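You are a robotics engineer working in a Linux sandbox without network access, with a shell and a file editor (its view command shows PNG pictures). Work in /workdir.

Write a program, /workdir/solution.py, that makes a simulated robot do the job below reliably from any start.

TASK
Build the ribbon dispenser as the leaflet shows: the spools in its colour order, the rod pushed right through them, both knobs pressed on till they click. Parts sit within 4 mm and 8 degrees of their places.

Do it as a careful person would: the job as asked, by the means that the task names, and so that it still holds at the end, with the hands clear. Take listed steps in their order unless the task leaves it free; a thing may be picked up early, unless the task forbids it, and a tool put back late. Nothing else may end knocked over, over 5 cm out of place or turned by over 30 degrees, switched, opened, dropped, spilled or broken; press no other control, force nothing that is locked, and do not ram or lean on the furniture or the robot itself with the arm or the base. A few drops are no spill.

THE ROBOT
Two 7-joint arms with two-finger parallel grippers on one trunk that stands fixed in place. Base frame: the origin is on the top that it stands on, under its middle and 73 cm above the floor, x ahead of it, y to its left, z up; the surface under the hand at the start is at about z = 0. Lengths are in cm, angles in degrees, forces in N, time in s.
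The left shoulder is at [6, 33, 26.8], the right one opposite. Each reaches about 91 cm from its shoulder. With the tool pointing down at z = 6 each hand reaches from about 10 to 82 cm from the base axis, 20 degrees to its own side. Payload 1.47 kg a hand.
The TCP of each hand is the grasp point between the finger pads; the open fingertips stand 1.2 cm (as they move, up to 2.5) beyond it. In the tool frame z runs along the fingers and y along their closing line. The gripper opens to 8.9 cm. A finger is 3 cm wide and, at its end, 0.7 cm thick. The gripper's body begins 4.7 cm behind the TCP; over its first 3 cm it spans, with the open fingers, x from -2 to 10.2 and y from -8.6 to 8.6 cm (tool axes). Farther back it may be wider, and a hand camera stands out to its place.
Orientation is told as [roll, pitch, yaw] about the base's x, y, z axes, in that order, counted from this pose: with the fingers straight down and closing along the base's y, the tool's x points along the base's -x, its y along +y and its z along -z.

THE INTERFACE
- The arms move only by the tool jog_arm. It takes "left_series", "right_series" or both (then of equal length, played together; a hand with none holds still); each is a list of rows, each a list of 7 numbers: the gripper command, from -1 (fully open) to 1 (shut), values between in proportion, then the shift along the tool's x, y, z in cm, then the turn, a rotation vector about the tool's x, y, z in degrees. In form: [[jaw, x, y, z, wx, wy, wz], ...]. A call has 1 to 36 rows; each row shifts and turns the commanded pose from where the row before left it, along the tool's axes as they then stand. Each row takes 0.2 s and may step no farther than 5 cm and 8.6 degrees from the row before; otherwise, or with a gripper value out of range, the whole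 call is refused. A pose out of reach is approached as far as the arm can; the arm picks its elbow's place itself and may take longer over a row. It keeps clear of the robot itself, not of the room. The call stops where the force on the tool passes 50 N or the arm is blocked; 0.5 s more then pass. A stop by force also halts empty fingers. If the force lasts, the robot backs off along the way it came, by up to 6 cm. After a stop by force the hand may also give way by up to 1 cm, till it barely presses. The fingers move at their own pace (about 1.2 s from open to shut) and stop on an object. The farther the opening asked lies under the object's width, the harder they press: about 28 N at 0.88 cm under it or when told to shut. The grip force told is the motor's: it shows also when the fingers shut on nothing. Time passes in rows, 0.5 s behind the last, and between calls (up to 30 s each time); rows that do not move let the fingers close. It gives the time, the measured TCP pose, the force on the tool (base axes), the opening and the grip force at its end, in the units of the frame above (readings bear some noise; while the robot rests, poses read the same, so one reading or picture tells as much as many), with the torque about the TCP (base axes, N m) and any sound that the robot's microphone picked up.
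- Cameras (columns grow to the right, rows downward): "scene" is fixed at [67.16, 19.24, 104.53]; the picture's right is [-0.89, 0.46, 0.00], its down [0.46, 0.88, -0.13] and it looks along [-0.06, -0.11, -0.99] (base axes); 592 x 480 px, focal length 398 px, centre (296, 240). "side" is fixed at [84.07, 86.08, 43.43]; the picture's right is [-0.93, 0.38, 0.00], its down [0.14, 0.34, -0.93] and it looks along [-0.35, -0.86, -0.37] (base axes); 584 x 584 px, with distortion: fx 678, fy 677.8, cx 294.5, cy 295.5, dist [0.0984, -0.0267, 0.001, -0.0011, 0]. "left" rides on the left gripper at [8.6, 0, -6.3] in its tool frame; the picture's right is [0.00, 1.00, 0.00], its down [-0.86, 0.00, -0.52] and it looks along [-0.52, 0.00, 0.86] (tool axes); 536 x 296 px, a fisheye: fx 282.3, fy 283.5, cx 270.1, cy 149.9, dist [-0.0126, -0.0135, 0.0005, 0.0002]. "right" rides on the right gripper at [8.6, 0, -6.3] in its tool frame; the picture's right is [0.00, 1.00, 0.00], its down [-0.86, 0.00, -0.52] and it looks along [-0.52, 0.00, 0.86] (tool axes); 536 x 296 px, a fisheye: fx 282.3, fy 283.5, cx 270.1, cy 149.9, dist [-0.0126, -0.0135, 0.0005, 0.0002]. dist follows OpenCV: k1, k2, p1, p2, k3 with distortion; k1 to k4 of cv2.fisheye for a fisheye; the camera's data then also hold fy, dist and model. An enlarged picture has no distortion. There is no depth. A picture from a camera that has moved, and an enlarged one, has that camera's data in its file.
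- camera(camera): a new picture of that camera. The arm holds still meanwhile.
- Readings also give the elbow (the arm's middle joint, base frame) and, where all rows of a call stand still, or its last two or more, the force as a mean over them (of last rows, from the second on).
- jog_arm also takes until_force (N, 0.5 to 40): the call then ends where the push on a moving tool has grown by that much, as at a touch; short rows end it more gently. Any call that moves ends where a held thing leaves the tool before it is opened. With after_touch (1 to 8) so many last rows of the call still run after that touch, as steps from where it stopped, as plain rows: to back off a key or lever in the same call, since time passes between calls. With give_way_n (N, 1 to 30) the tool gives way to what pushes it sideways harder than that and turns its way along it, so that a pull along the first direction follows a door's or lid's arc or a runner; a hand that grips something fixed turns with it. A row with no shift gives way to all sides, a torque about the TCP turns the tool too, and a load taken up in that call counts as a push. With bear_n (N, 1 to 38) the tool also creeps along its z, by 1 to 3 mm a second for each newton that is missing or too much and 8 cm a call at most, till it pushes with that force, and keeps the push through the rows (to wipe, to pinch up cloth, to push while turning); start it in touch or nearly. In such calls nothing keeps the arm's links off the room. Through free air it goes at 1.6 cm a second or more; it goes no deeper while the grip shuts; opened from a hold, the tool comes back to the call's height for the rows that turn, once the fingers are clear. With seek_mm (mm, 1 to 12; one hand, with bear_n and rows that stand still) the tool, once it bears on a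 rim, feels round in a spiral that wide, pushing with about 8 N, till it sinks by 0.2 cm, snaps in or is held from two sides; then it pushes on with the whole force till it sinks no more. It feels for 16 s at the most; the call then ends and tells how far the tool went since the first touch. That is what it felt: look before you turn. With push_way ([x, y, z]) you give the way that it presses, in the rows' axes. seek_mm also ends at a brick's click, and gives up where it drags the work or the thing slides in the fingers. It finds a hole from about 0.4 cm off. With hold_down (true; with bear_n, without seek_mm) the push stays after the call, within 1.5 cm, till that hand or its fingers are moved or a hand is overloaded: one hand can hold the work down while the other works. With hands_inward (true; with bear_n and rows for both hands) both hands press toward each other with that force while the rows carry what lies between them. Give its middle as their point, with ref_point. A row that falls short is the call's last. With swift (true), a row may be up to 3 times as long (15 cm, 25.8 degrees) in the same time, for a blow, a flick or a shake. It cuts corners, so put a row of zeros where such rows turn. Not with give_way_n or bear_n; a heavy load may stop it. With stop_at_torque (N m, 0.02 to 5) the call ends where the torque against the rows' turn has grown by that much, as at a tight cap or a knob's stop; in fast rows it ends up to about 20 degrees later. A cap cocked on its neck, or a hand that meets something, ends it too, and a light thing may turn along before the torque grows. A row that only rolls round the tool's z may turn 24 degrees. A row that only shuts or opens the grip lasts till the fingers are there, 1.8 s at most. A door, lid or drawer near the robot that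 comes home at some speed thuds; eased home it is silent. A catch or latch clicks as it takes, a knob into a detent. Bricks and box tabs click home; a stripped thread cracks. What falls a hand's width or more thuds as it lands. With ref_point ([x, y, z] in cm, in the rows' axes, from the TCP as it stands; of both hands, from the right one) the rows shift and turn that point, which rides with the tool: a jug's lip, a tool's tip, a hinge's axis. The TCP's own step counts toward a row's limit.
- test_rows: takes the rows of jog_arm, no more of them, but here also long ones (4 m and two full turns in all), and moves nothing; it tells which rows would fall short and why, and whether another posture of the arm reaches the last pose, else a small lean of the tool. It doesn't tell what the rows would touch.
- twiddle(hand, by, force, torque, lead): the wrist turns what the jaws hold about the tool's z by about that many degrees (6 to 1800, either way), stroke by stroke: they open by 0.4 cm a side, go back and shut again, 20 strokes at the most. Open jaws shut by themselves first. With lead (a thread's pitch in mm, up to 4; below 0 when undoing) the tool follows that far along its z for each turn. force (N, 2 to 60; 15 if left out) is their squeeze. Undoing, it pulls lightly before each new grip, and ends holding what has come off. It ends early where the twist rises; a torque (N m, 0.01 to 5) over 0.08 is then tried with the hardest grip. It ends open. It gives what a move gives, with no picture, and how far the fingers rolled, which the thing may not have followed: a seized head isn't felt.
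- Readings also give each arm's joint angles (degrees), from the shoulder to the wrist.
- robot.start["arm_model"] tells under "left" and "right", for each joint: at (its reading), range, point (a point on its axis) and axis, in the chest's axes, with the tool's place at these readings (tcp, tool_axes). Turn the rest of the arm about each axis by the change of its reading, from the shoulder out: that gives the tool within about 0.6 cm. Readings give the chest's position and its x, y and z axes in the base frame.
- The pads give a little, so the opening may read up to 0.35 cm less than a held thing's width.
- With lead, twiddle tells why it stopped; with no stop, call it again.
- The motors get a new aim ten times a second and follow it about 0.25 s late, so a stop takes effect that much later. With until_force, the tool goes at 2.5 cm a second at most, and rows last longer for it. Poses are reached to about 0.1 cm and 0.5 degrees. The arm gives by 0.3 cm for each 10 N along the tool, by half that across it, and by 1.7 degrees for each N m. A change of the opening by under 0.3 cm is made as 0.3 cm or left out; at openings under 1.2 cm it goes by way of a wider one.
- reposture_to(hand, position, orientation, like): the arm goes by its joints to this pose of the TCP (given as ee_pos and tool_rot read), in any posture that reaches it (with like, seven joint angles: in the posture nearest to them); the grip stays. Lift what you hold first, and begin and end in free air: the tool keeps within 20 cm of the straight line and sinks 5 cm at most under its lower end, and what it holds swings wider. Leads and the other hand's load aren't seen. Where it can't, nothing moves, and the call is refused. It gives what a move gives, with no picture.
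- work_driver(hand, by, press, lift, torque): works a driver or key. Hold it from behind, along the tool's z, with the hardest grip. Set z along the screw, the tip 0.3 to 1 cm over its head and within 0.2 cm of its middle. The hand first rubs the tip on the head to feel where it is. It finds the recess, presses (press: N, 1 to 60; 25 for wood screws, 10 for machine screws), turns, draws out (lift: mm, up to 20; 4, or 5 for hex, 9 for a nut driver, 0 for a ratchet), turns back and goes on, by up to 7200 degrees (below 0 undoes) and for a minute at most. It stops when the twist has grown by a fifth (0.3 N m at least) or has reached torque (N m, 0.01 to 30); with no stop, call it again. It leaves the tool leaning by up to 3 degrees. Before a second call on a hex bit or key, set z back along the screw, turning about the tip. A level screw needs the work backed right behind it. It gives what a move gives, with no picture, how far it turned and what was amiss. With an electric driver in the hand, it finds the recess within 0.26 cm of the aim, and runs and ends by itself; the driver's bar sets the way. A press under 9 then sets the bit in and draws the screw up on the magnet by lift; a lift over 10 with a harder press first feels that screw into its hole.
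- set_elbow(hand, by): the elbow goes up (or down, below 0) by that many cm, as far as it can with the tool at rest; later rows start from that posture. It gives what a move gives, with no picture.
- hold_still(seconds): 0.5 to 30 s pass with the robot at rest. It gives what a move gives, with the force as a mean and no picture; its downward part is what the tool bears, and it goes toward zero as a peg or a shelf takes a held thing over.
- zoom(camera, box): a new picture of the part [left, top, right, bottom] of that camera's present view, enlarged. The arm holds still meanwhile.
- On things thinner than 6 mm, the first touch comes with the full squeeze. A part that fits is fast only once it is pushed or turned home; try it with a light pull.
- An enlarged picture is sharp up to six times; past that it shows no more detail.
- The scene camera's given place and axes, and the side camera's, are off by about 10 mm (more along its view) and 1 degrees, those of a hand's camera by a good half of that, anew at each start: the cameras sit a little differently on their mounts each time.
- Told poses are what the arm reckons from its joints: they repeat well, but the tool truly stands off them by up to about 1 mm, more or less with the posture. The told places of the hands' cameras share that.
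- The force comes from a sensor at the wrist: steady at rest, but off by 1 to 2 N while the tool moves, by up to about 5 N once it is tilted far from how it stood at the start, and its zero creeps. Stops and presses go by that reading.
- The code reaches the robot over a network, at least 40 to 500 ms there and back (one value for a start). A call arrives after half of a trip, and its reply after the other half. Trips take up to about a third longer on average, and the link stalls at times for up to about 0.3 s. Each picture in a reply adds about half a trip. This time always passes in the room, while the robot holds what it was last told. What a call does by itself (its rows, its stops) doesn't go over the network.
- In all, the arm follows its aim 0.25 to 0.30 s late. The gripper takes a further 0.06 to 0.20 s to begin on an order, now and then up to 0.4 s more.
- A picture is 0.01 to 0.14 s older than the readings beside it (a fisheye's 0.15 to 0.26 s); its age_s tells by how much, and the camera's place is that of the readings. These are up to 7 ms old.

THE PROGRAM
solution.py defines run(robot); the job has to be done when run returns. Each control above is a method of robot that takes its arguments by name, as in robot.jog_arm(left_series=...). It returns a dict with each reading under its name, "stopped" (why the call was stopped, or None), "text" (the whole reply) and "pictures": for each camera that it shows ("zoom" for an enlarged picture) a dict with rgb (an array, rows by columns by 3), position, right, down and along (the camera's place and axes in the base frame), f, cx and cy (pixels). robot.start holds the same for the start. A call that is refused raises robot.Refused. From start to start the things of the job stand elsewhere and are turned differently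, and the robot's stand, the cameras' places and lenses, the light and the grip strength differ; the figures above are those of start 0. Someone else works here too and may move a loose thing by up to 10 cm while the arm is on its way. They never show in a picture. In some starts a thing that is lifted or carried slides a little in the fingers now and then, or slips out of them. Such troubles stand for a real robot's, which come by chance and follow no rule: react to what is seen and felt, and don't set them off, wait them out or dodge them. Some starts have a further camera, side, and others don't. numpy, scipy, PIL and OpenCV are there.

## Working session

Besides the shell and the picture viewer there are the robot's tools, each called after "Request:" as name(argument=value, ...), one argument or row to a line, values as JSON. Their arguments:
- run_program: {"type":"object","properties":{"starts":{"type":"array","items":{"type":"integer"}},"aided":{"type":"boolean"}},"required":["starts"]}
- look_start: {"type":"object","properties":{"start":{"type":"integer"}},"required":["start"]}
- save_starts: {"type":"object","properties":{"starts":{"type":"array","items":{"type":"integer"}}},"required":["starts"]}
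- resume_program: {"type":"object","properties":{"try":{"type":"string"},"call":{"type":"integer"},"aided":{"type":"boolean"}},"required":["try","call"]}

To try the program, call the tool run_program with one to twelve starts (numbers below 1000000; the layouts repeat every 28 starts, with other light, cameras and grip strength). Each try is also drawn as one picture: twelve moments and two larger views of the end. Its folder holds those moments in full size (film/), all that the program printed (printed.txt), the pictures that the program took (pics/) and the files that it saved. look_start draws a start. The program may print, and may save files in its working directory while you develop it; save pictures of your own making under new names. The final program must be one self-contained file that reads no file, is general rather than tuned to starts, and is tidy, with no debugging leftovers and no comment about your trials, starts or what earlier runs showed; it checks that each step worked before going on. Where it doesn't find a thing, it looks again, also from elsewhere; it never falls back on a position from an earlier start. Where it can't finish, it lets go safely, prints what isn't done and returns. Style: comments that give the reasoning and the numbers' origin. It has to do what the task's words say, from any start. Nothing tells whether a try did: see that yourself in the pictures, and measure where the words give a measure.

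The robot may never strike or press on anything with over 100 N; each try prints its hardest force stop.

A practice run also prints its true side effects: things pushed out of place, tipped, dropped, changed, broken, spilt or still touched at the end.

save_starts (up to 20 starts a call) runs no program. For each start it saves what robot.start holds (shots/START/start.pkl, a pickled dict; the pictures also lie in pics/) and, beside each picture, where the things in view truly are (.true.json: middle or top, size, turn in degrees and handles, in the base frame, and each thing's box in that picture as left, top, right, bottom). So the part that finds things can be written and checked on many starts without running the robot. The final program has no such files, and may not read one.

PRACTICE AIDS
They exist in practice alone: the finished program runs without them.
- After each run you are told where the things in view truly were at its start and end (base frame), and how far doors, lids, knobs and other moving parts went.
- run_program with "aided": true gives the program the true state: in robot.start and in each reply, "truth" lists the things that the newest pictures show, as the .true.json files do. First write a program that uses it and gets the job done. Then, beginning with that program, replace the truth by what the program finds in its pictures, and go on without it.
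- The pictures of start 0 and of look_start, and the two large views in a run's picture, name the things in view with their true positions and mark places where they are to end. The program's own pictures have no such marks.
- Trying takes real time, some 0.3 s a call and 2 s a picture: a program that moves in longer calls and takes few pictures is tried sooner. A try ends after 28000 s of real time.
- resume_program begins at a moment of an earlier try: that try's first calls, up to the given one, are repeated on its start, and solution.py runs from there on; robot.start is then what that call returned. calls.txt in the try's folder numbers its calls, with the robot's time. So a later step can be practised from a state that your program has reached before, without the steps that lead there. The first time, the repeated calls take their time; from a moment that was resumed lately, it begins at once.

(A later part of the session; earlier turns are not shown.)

Request:
run_program(
  starts=[11201,11204,11206,11207,11208,11211,11212,11213,11214,11216],
)

```text
start 11201: the program ran to its end; ended at 1158 s after 742 calls; force stops 0; side effects: none; picture: runs/059_start11201/film.png
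truly, at the start (base frame, cm): dispenser end plate middle [44.0, -32.0, 4.7], turned 90.0 degrees; dispenser end plate middle [44.0, -26.0, 4.7], turned 90.0 degrees; red ribbon spool middle [57.2, -24.8, 4.0], turned 90.0 degrees; orange ribbon spool middle [57.3, 25.0, 4.0], turned 90.0 degrees; yellow ribbon spool middle [57.2, -33.2, 4.0], turned 90.0 degrees; green ribbon spool middle [57.3, 16.6, 4.0], turned 90.0 degrees; teal ribbon spool middle [57.2, -20.6, 4.0], turned 90.0 degrees; blue ribbon spool middle [57.3, 33.4, 4.0], turned 90.0 degrees; purple ribbon spool middle [57.2, -37.4, 4.0], turned 90.0 degrees; pink ribbon spool middle [57.3, 29.2, 4.0], turned 90.0 degrees; white ribbon spool middle [57.2, -29.0, 4.0], turned 90.0 degrees; black ribbon spool middle [57.3, 20.8, 4.0], turned 90.0 degrees; dispenser rod middle [53.9, -2.1, 3.1], turned 90.0 degrees; ribbon guide bar middle [60.0, -2.0, 1.6], turned 90.0 degrees; push-on knob middle [48.0, 20.0, 2.0], turned 90.0 degrees; push-on knob middle [48.0, 27.0, 2.0], turned 90.0 degrees
truly, at the end (base frame, cm): dispenser end plate middle [41.0, -14.8, 4.9], turned 90.0 degrees; dispenser end plate middle [41.1, 10.8, 4.9], turned 90.0 degrees; red ribbon spool middle [40.9, -12.7, 4.8], turned 90.0 degrees; orange ribbon spool middle [41.0, -10.3, 4.8], turned 90.0 degrees; yellow ribbon spool middle [41.0, -7.9, 4.8], turned 90.0 degrees; green ribbon spool middle [40.8, -5.5, 4.8], turned 90.0 degrees; teal ribbon spool middle [41.1, -3.2, 4.8], turned 90.0 degrees; blue ribbon spool middle [40.9, -0.9, 4.8], turned 90.0 degrees; purple ribbon spool middle [40.9, 1.6, 4.8], turned 90.0 degrees; pink ribbon spool middle [40.9, 3.9, 4.8], turned 91.0 degrees; white ribbon spool middle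 [40.9, 6.2, 4.8], turned 90.0 degrees; black ribbon spool middle [41.1, 8.6, 4.8], turned 90.0 degrees; dispenser rod middle [41.1, -1.6, 4.6], turned 90.0 degrees; ribbon guide bar middle [46.2, -1.9, 4.1], turned 90.0 degrees; push-on knob middle [46.2, 8.5, 5.5], turned 75.0 degrees; push-on knob middle [46.2, -12.5, 5.5], turned 42.0 degrees
The dispenser is built.

start 11204: the program ran to its end; ended at 1627 s after 1017 calls; force stops 0; side effects: none; picture: runs/059_start11204/film.png
truly, at the start (base frame, cm): dispenser end plate middle [44.0, -32.0, 4.7], turned 90.0 degrees; dispenser end plate middle [44.0, -26.0, 4.7], turned 90.0 degrees; red ribbon spool middle [57.2, -24.8, 4.0], turned 90.0 degrees; orange ribbon spool middle [57.3, 25.0, 4.0], turned 90.0 degrees; yellow ribbon spool middle [57.2, -33.2, 4.0], turned 90.0 degrees; green ribbon spool middle [57.3, 16.6, 4.0], turned 90.0 degrees; teal ribbon spool middle [57.2, -20.6, 4.0], turned 90.0 degrees; blue ribbon spool middle [57.3, 33.4, 4.0], turned 90.0 degrees; purple ribbon spool middle [57.2, -37.4, 4.0], turned 90.0 degrees; pink ribbon spool middle [57.3, 29.2, 4.0], turned 90.0 degrees; white ribbon spool middle [57.2, -29.0, 4.0], turned 90.0 degrees; black ribbon spool middle [57.3, 20.8, 4.0], turned 90.0 degrees; dispenser rod middle [53.9, -2.1, 3.1], turned 90.0 degrees; ribbon guide bar middle [60.0, -2.0, 1.6], turned 90.0 degrees; push-on knob middle [48.0, 20.0, 2.0], turned 90.0 degrees; push-on knob middle [48.0, 27.0, 2.0], turned 90.0 degrees
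truly, at the end (base frame, cm): dispenser end plate middle [41.0, -14.9, 4.9], turned 90.0 degrees; dispenser end plate middle [41.1, 10.7, 4.9], turned 90.0 degrees; red ribbon spool middle [40.9, -12.7, 4.8], turned 90.0 degrees; orange ribbon spool middle [40.9, -10.3, 4.8], turned 90.0 degrees; yellow ribbon spool middle [40.9, -8.0, 4.8], turned 90.0 degrees; green ribbon spool middle [40.9, -5.6, 4.8], turned 90.0 degrees; teal ribbon spool middle [41.1, -3.2, 4.8], turned 90.0 degrees; blue ribbon spool middle [41.0, -0.9, 4.8], turned 90.0 degrees; purple ribbon spool middle [41.1, 1.4, 4.8], turned -90.0 degrees; pink ribbon spool middle [41.0, 3.8, 4.8], turned 90.0 degrees; white ribbon spool middle [41.1, 6.1, 4.8], turned 90.0 degrees; black ribbon spool middle [40.9, 8.6, 4.8], turned 90.0 degrees; dispenser rod middle [41.1, -1.7, 4.6], turned 90.0 degrees; ribbon guide bar middle [46.3, -2.1, 4.1], turned 90.0 degrees; push-on knob middle [46.3, -12.6, 5.5], turned 59.0 degrees; push-on knob middle [46.3, 8.4, 5.5], turned 60.0 degrees
purple spool: the right arm fell short: stopped in row 17 (right hand): the held thing left the tool; the commanded pose is now the measured one
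purple spool: the purple spool isn't in its place yet
guide bar: the fingers met something on the way to the guide bar
The dispenser is built.

start 11206: the program ran to its end; ended at 1275 s after 808 calls; force stops 0; side effects: none; picture: runs/059_start11206/film.png
truly, at the start (base frame, cm): dispenser end plate middle [44.0, -32.0, 4.7], turned 90.0 degrees; dispenser end plate middle [44.0, -26.0, 4.7], turned 90.0 degrees; red ribbon spool middle [57.2, -24.8, 4.0], turned 90.0 degrees; orange ribbon spool middle [57.3, 25.0, 4.0], turned 90.0 degrees; yellow ribbon spool middle [57.2, -33.2, 4.0], turned 90.0 degrees; green ribbon spool middle [57.3, 16.6, 4.0], turned 90.0 degrees; teal ribbon spool middle [57.2, -20.6, 4.0], turned 90.0 degrees; blue ribbon spool middle [57.3, 33.4, 4.0], turned 90.0 degrees; purple ribbon spool middle [57.2, -37.4, 4.0], turned 90.0 degrees; pink ribbon spool middle [57.3, 29.2, 4.0], turned 90.0 degrees; white ribbon spool middle [57.2, -29.0, 4.0], turned 90.0 degrees; black ribbon spool middle [57.3, 20.8, 4.0], turned 90.0 degrees; dispenser rod middle [53.9, -2.1, 3.1], turned 90.0 degrees; ribbon guide bar middle [60.0, -2.0, 1.6], turned 90.0 degrees; push-on knob middle [48.0, 20.0, 2.0], turned 90.0 degrees; push-on knob middle [48.0, 27.0, 2.0], turned 90.0 degrees
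truly, at the end (base frame, cm): dispenser end plate middle [41.1, -14.8, 4.9], turned 90.0 degrees; dispenser end plate middle [41.1, 10.8, 4.9], turned 90.0 degrees; red ribbon spool middle [41.1, -12.7, 4.8], turned 90.0 degrees; orange ribbon spool middle [41.2, -10.3, 4.8], turned 90.0 degrees; yellow ribbon spool middle [41.1, -8.0, 4.8], turned 90.0 degrees; green ribbon spool middle [41.1, -5.6, 4.8], turned 90.0 degrees; teal ribbon spool middle [41.2, -3.2, 4.8], turned 90.0 degrees; blue ribbon spool middle [41.2, -0.8, 4.8], turned 90.0 degrees; purple ribbon spool middle [40.9, 1.5, 4.8], turned 90.0 degrees; pink ribbon spool middle [41.1, 3.9, 4.8], turned 90.0 degrees; white ribbon spool middle [41.1, 6.3, 4.8], turned 90.0 degrees; black ribbon spool middle [41.2, 8.6, 4.8], turned 90.0 degrees; dispenser rod middle [41.0, -1.7, 4.6], turned 90.0 degrees; ribbon guide bar middle [46.2, -2.1, 4.1], turned 90.0 degrees; push-on knob middle [46.3, -12.5, 5.5], turned 60.0 degrees; push-on knob middle [46.3, 8.5, 5.5], turned 60.0 degrees
guide bar: the guide bar isn't where it should be
The dispenser is built.

start 11207: the program ran to its end; ended at 1076 s after 620 calls; force stops 0; side effects: none; picture: runs/059_start11207/film.png
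truly, at the start (base frame, cm): dispenser end plate middle [44.0, -32.0, 4.7], turned 90.0 degrees; dispenser end plate middle [44.0, -26.0, 4.7], turned 90.0 degrees; red ribbon spool middle [57.2, -24.8, 4.0], turned 90.0 degrees; orange ribbon spool middle [57.3, 25.0, 4.0], turned 90.0 degrees; yellow ribbon spool middle [57.2, -33.2, 4.0], turned 90.0 degrees; green ribbon spool middle [57.3, 16.6, 4.0], turned 90.0 degrees; teal ribbon spool middle [57.2, -20.6, 4.0], turned 90.0 degrees; blue ribbon spool middle [57.3, 33.4, 4.0], turned 90.0 degrees; purple ribbon spool middle [57.2, -37.4, 4.0], turned 90.0 degrees; pink ribbon spool middle [57.3, 29.2, 4.0], turned 90.0 degrees; white ribbon spool middle [57.2, -29.0, 4.0], turned 90.0 degrees; black ribbon spool middle [57.3, 20.8, 4.0], turned 90.0 degrees; dispenser rod middle [53.9, -2.1, 3.1], turned 90.0 degrees; ribbon guide bar middle [60.0, -2.0, 1.6], turned 90.0 degrees; push-on knob middle [48.0, 20.0, 2.0], turned 90.0 degrees; push-on knob middle [48.0, 27.0, 2.0], turned 90.0 degrees
truly, at the end (base frame, cm): dispenser end plate middle [41.1, -14.9, 4.9], turned 90.0 degrees; dispenser end plate middle [41.1, 10.7, 4.9], turned 90.0 degrees; red ribbon spool middle [41.1, -12.7, 4.8], turned 90.0 degrees; orange ribbon spool middle [41.1, -10.4, 4.8], turned 90.0 degrees; yellow ribbon spool middle [41.0, -8.1, 4.8], turned 90.0 degrees; green ribbon spool middle [41.0, -5.7, 4.8], turned 90.0 degrees; teal ribbon spool middle [41.0, -3.3, 4.8], turned 90.0 degrees; blue ribbon spool middle [41.1, -1.0, 4.8], turned 90.0 degrees; purple ribbon spool middle [41.1, 1.4, 4.8], turned 90.0 degrees; pink ribbon spool middle [41.0, 3.7, 4.8], turned 90.0 degrees; white ribbon spool middle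 [41.0, 6.1, 4.8], turned 90.0 degrees; black ribbon spool middle [41.1, 8.5, 4.8], turned 90.0 degrees; dispenser rod middle [41.0, -1.7, 4.6], turned 90.0 degrees; ribbon guide bar middle [46.3, -2.2, 4.1], turned 90.0 degrees; push-on knob middle [46.3, 8.4, 5.5], turned 75.0 degrees; push-on knob middle [46.3, -12.6, 5.5], turned 45.0 degrees
The dispenser is built.

start 11208: the program ran to its end; ended at 1003 s after 600 calls; force stops 0; side effects: none; picture: runs/059_start11208/film.png
truly, at the start (base frame, cm): dispenser end plate middle [44.0, -32.0, 4.7], turned 90.0 degrees; dispenser end plate middle [44.0, -26.0, 4.7], turned 90.0 degrees; red ribbon spool middle [57.2, -24.8, 4.0], turned 90.0 degrees; orange ribbon spool middle [57.3, 25.0, 4.0], turned 90.0 degrees; yellow ribbon spool middle [57.2, -33.2, 4.0], turned 90.0 degrees; green ribbon spool middle [57.3, 16.6, 4.0], turned 90.0 degrees; teal ribbon spool middle [57.2, -20.6, 4.0], turned 90.0 degrees; blue ribbon spool middle [57.3, 33.4, 4.0], turned 90.0 degrees; purple ribbon spool middle [57.2, -37.4, 4.0], turned 90.0 degrees; pink ribbon spool middle [57.3, 29.2, 4.0], turned 90.0 degrees; white ribbon spool middle [57.2, -29.0, 4.0], turned 90.0 degrees; black ribbon spool middle [57.3, 20.8, 4.0], turned 90.0 degrees; dispenser rod middle [53.9, -2.1, 3.1], turned 90.0 degrees; ribbon guide bar middle [60.0, -2.0, 1.6], turned 90.0 degrees; push-on knob middle [48.0, 20.0, 2.0], turned 90.0 degrees; push-on knob middle [48.0, 27.0, 2.0], turned 90.0 degrees
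truly, at the end (base frame, cm): dispenser end plate middle [41.1, -14.8, 4.9], turned 90.0 degrees; dispenser end plate middle [41.2, 10.8, 4.9], turned 90.0 degrees; red ribbon spool middle [41.0, -12.7, 4.8], turned 90.0 degrees; orange ribbon spool middle [41.0, -10.4, 4.8], turned 90.0 degrees; yellow ribbon spool middle [41.0, -8.0, 4.8], turned 90.0 degrees; green ribbon spool middle [41.1, -5.6, 4.8], turned 90.0 degrees; teal ribbon spool middle [40.9, -3.2, 4.8], turned 90.0 degrees; blue ribbon spool middle [40.9, -0.9, 4.8], turned 90.0 degrees; purple ribbon spool middle [41.1, 1.5, 4.8], turned 90.0 degrees; pink ribbon spool middle [40.9, 3.8, 4.8], turned 90.0 degrees; white ribbon spool middle [40.9, 6.3, 4.8], turned 90.0 degrees; black ribbon spool middle [41.1, 8.6, 4.8], turned 90.0 degrees; dispenser rod middle [41.1, -1.7, 4.6], turned 90.0 degrees; ribbon guide bar middle [46.2, -2.1, 4.1], turned 90.0 degrees; push-on knob middle [46.3, 8.4, 5.5], turned 75.0 degrees; push-on knob middle [46.2, -12.6, 5.5], turned 45.0 degrees
The dispenser is built.

start 11211: the program ran to its end; ended at 1052 s after 576 calls; force stops 0; side effects: none; picture: runs/059_start11211/film.png
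truly, at the start (base frame, cm): dispenser end plate middle [44.0, -32.0, 4.7], turned 90.0 degrees; dispenser end plate middle [44.0, -26.0, 4.7], turned 90.0 degrees; red ribbon spool middle [57.2, -24.8, 4.0], turned 90.0 degrees; orange ribbon spool middle [57.3, 25.0, 4.0], turned 90.0 degrees; yellow ribbon spool middle [57.2, -33.2, 4.0], turned 90.0 degrees; green ribbon spool middle [57.3, 16.6, 4.0], turned 90.0 degrees; teal ribbon spool middle [57.2, -20.6, 4.0], turned 90.0 degrees; blue ribbon spool middle [57.3, 33.4, 4.0], turned 90.0 degrees; purple ribbon spool middle [57.2, -37.4, 4.0], turned 90.0 degrees; pink ribbon spool middle [57.3, 29.2, 4.0], turned 90.0 degrees; white ribbon spool middle [57.2, -29.0, 4.0], turned 90.0 degrees; black ribbon spool middle [57.3, 20.8, 4.0], turned 90.0 degrees; dispenser rod middle [53.9, -2.1, 3.1], turned 90.0 degrees; ribbon guide bar middle [60.0, -2.0, 1.6], turned 90.0 degrees; push-on knob middle [48.0, 20.0, 2.0], turned 90.0 degrees; push-on knob middle [48.0, 27.0, 2.0], turned 90.0 degrees
truly, at the end (base frame, cm): dispenser end plate middle [41.0, -14.9, 4.9], turned 90.0 degrees; dispenser end plate middle [41.0, 10.7, 4.9], turned 90.0 degrees; red ribbon spool middle [41.1, -12.7, 4.8], turned 90.0 degrees; orange ribbon spool middle [41.1, -10.4, 4.8], turned 90.0 degrees; yellow ribbon spool middle [40.9, -8.0, 4.8], turned 90.0 degrees; green ribbon spool middle [41.1, -5.6, 4.8], turned 90.0 degrees; teal ribbon spool middle [40.9, -3.3, 4.8], turned 90.0 degrees; blue ribbon spool middle [41.1, -0.9, 4.8], turned 90.0 degrees; purple ribbon spool middle [40.9, 1.4, 4.8], turned 90.0 degrees; pink ribbon spool middle [40.9, 3.8, 4.8], turned 89.0 degrees; white ribbon spool middle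 [41.1, 6.2, 4.8], turned 90.0 degrees; black ribbon spool middle [41.0, 8.5, 4.8], turned 90.0 degrees; dispenser rod middle [41.0, -1.7, 4.6], turned 90.0 degrees; ribbon guide bar middle [46.3, -2.1, 4.1], turned 90.0 degrees; push-on knob middle [46.2, -12.6, 5.5], turned 60.0 degrees; push-on knob middle [46.3, 8.4, 5.5], turned 60.0 degrees
The dispenser is built.

start 11212: the program ran to its end; ended at 1104 s after 600 calls; force stops 0; side effects: none; picture: runs/059_start11212/film.png
truly, at the start (base frame, cm): dispenser end plate middle [44.0, -32.0, 4.7], turned 90.0 degrees; dispenser end plate middle [44.0, -26.0, 4.7], turned 90.0 degrees; red ribbon spool middle [57.2, -24.8, 4.0], turned 90.0 degrees; orange ribbon spool middle [57.3, 25.0, 4.0], turned 90.0 degrees; yellow ribbon spool middle [57.2, -33.2, 4.0], turned 90.0 degrees; green ribbon spool middle [57.3, 16.6, 4.0], turned 90.0 degrees; teal ribbon spool middle [57.2, -20.6, 4.0], turned 90.0 degrees; blue ribbon spool middle [57.3, 33.4, 4.0], turned 90.0 degrees; purple ribbon spool middle [57.2, -37.4, 4.0], turned 90.0 degrees; pink ribbon spool middle [57.3, 29.2, 4.0], turned 90.0 degrees; white ribbon spool middle [57.2, -29.0, 4.0], turned 90.0 degrees; black ribbon spool middle [57.3, 20.8, 4.0], turned 90.0 degrees; dispenser rod middle [53.9, -2.1, 3.1], turned 90.0 degrees; ribbon guide bar middle [60.0, -2.0, 1.6], turned 90.0 degrees; push-on knob middle [48.0, 20.0, 2.0], turned 90.0 degrees; push-on knob middle [48.0, 27.0, 2.0], turned 90.0 degrees
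truly, at the end (base frame, cm): dispenser end plate middle [41.1, -14.8, 4.9], turned 90.0 degrees; dispenser end plate middle [41.1, 10.7, 4.9], turned 90.0 degrees; red ribbon spool middle [41.1, -12.7, 4.8], turned 90.0 degrees; orange ribbon spool middle [41.1, -10.4, 4.8], turned 90.0 degrees; yellow ribbon spool middle [41.0, -7.9, 4.8], turned 90.0 degrees; green ribbon spool middle [41.1, -5.6, 4.8], turned 90.0 degrees; teal ribbon spool middle [41.1, -3.2, 4.8], turned 90.0 degrees; blue ribbon spool middle [41.1, -0.9, 4.8], turned 90.0 degrees; purple ribbon spool middle [41.0, 1.5, 4.8], turned 90.0 degrees; pink ribbon spool middle [41.2, 3.8, 4.8], turned 90.0 degrees; white ribbon spool middle [41.0, 6.2, 4.8], turned 90.0 degrees; black ribbon spool middle [41.1, 8.5, 4.8], turned 90.0 degrees; dispenser rod middle [41.1, -1.7, 4.6], turned 90.0 degrees; ribbon guide bar middle [46.2, -2.0, 4.1], turned 90.0 degrees; push-on knob middle [46.3, -12.5, 5.5], turned 62.0 degrees; push-on knob middle [46.3, 8.5, 5.5], turned 60.0 degrees
The dispenser is built.

start 11213: the program ran to its end; ended at 1098 s after 709 calls; force stops 0; side effects: none; picture: runs/059_start11213/film.png
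truly, at the start (base frame, cm): dispenser end plate middle [44.0, -32.0, 4.7], turned 90.0 degrees; dispenser end plate middle [44.0, -26.0, 4.7], turned 90.0 degrees; red ribbon spool middle [57.2, -24.8, 4.0], turned 90.0 degrees; orange ribbon spool middle [57.3, 25.0, 4.0], turned 90.0 degrees; yellow ribbon spool middle [57.2, -33.2, 4.0], turned 90.0 degrees; green ribbon spool middle [57.3, 16.6, 4.0], turned 90.0 degrees; teal ribbon spool middle [57.2, -20.6, 4.0], turned 90.0 degrees; blue ribbon spool middle [57.3, 33.4, 4.0], turned 90.0 degrees; purple ribbon spool middle [57.2, -37.4, 4.0], turned 90.0 degrees; pink ribbon spool middle [57.3, 29.2, 4.0], turned 90.0 degrees; white ribbon spool middle [57.2, -29.0, 4.0], turned 90.0 degrees; black ribbon spool middle [57.3, 20.8, 4.0], turned 90.0 degrees; dispenser rod middle [53.9, -2.1, 3.1], turned 90.0 degrees; ribbon guide bar middle [60.0, -2.0, 1.6], turned 90.0 degrees; push-on knob middle [48.0, 20.0, 2.0], turned 90.0 degrees; push-on knob middle [48.0, 27.0, 2.0], turned 90.0 degrees
truly, at the end (base frame, cm): dispenser end plate middle [41.1, -14.8, 4.9], turned 90.0 degrees; dispenser end plate middle [41.1, 10.7, 4.9], turned 90.0 degrees; red ribbon spool middle [41.0, -12.7, 4.8], turned 90.0 degrees; orange ribbon spool middle [40.9, -10.4, 4.8], turned 90.0 degrees; yellow ribbon spool middle [40.9, -7.9, 4.8], turned 90.0 degrees; green ribbon spool middle [41.1, -5.6, 4.8], turned 90.0 degrees; teal ribbon spool middle [41.1, -3.2, 4.8], turned 90.0 degrees; blue ribbon spool middle [41.0, -0.9, 4.8], turned 90.0 degrees; purple ribbon spool middle [41.1, 1.5, 4.8], turned 90.0 degrees; pink ribbon spool middle [41.0, 3.9, 4.8], turned 90.0 degrees; white ribbon spool middle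 [41.1, 6.2, 4.8], turned 90.0 degrees; black ribbon spool middle [41.1, 8.6, 4.8], turned 90.0 degrees; dispenser rod middle [41.2, -1.7, 4.6], turned 90.0 degrees; ribbon guide bar middle [46.2, -2.0, 4.1], turned 90.0 degrees; push-on knob middle [46.3, 8.5, 5.5], turned 75.0 degrees; push-on knob middle [46.3, -12.5, 5.5], turned 45.0 degrees
The dispenser is built.

start 11214: the program ran to its end; ended at 1146 s after 799 calls; force stops 0; side effects: none; picture: runs/059_start11214/film.png
truly, at the start (base frame, cm): dispenser end plate middle [44.0, -32.0, 4.7], turned 90.0 degrees; dispenser end plate middle [44.0, -26.0, 4.7], turned 90.0 degrees; red ribbon spool middle [57.2, -24.8, 4.0], turned 90.0 degrees; orange ribbon spool middle [57.3, 25.0, 4.0], turned 90.0 degrees; yellow ribbon spool middle [57.2, -33.2, 4.0], turned 90.0 degrees; green ribbon spool middle [57.3, 16.6, 4.0], turned 90.0 degrees; teal ribbon spool middle [57.2, -20.6, 4.0], turned 90.0 degrees; blue ribbon spool middle [57.3, 33.4, 4.0], turned 90.0 degrees; purple ribbon spool middle [57.2, -37.4, 4.0], turned 90.0 degrees; pink ribbon spool middle [57.3, 29.2, 4.0], turned 90.0 degrees; white ribbon spool middle [57.2, -29.0, 4.0], turned 90.0 degrees; black ribbon spool middle [57.3, 20.8, 4.0], turned 90.0 degrees; dispenser rod middle [53.9, -2.1, 3.1], turned 90.0 degrees; ribbon guide bar middle [60.0, -2.0, 1.6], turned 90.0 degrees; push-on knob middle [48.0, 20.0, 2.0], turned 90.0 degrees; push-on knob middle [48.0, 27.0, 2.0], turned 90.0 degrees
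truly, at the end (base frame, cm): dispenser end plate middle [41.1, -14.9, 4.9], turned 90.0 degrees; dispenser end plate middle [41.2, 10.8, 4.9], turned 90.0 degrees; red ribbon spool middle [41.1, -12.7, 4.8], turned 90.0 degrees; orange ribbon spool middle [41.0, -10.3, 4.8], turned 90.0 degrees; yellow ribbon spool middle [41.0, -8.0, 4.8], turned 90.0 degrees; green ribbon spool middle [41.0, -5.6, 4.8], turned 90.0 degrees; teal ribbon spool middle [41.1, -3.2, 4.8], turned 90.0 degrees; blue ribbon spool middle [41.0, -0.9, 4.8], turned 90.0 degrees; purple ribbon spool middle [41.2, 1.5, 4.8], turned 90.0 degrees; pink ribbon spool middle [41.1, 3.9, 4.8], turned 90.0 degrees; white ribbon spool middle [41.0, 6.2, 4.8], turned 90.0 degrees; black ribbon spool middle [41.0, 8.6, 4.8], turned 90.0 degrees; dispenser rod middle [41.2, -1.7, 4.6], turned 90.0 degrees; ribbon guide bar middle [46.3, -2.1, 4.1], turned 90.0 degrees; push-on knob middle [46.2, -12.6, 5.5], turned 60.0 degrees; push-on knob middle [46.3, 8.4, 5.5], turned 64.0 degrees
The dispenser is built.

start 11216: the program ran to its end; ended at 1127 s after 765 calls; force stops 0; side effects: none; picture: runs/059_start11216/film.png
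truly, at the start (base frame, cm): dispenser end plate middle [44.0, -32.0, 4.7], turned 90.0 degrees; dispenser end plate middle [44.0, -26.0, 4.7], turned 90.0 degrees; red ribbon spool middle [57.2, -24.8, 4.0], turned 90.0 degrees; orange ribbon spool middle [57.3, 25.0, 4.0], turned 90.0 degrees; yellow ribbon spool middle [57.2, -33.2, 4.0], turned 90.0 degrees; green ribbon spool middle [57.3, 16.6, 4.0], turned 90.0 degrees; teal ribbon spool middle [57.2, -20.6, 4.0], turned 90.0 degrees; blue ribbon spool middle [57.3, 33.4, 4.0], turned 90.0 degrees; purple ribbon spool middle [57.2, -37.4, 4.0], turned 90.0 degrees; pink ribbon spool middle [57.3, 29.2, 4.0], turned 90.0 degrees; white ribbon spool middle [57.2, -29.0, 4.0], turned 90.0 degrees; black ribbon spool middle [57.3, 20.8, 4.0], turned 90.0 degrees; dispenser rod middle [53.9, -2.1, 3.1], turned 90.0 degrees; ribbon guide bar middle [60.0, -2.0, 1.6], turned 90.0 degrees; push-on knob middle [48.0, 20.0, 2.0], turned 90.0 degrees; push-on knob middle [48.0, 27.0, 2.0], turned 90.0 degrees
truly, at the end (base frame, cm): dispenser end plate middle [41.0, -14.9, 4.9], turned 90.0 degrees; dispenser end plate middle [41.0, 10.7, 4.9], turned 90.0 degrees; red ribbon spool middle [41.0, -12.8, 4.8], turned 90.0 degrees; orange ribbon spool middle [40.9, -10.4, 4.8], turned 90.0 degrees; yellow ribbon spool middle [41.0, -8.0, 4.8], turned 90.0 degrees; green ribbon spool middle [41.1, -5.7, 4.8], turned 90.0 degrees; teal ribbon spool middle [41.1, -3.3, 4.8], turned 90.0 degrees; blue ribbon spool middle [41.0, -1.0, 4.8], turned 90.0 degrees; purple ribbon spool middle [40.9, 1.4, 4.8], turned 90.0 degrees; pink ribbon spool middle [41.1, 3.8, 4.8], turned 90.0 degrees; white ribbon spool middle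 [40.9, 6.1, 4.8], turned 90.0 degrees; black ribbon spool middle [41.0, 8.5, 4.8], turned 90.0 degrees; dispenser rod middle [41.0, -1.7, 4.6], turned 90.0 degrees; ribbon guide bar middle [46.2, -2.1, 4.1], turned 90.0 degrees; push-on knob middle [46.2, 8.4, 5.5], turned 75.0 degrees; push-on knob middle [46.2, -12.6, 5.5], turned 45.0 degrees
The dispenser is built.
```

```bash
cd /workdir; ls runs/059_start11204 runs/059_start11204/film; cat runs/059_start11204/printed.txt; grep -n "left the tool" runs/059_start11204/calls.txt | head
```

```text
runs/059_start11204:
calls.txt
film
film.png
pics
printed.txt
solution.py

runs/059_start11204/film:
00_0s.png
01_48s.png
02_96s.png
03_142s.png
04_260s.png
05_401s.png
06_629s.png
07_793s.png
08_976s.png
09_1150s.png
10_1392s.png
11_1627s.png
purple spool: the right arm fell short: stopped in row 17 (right hand): the held thing left the tool; the commanded pose is now the measured one
purple spool: the purple spool isn't in its place yet
guide bar: the fingers met something on the way to the guide bar
The dispenser is built.
```

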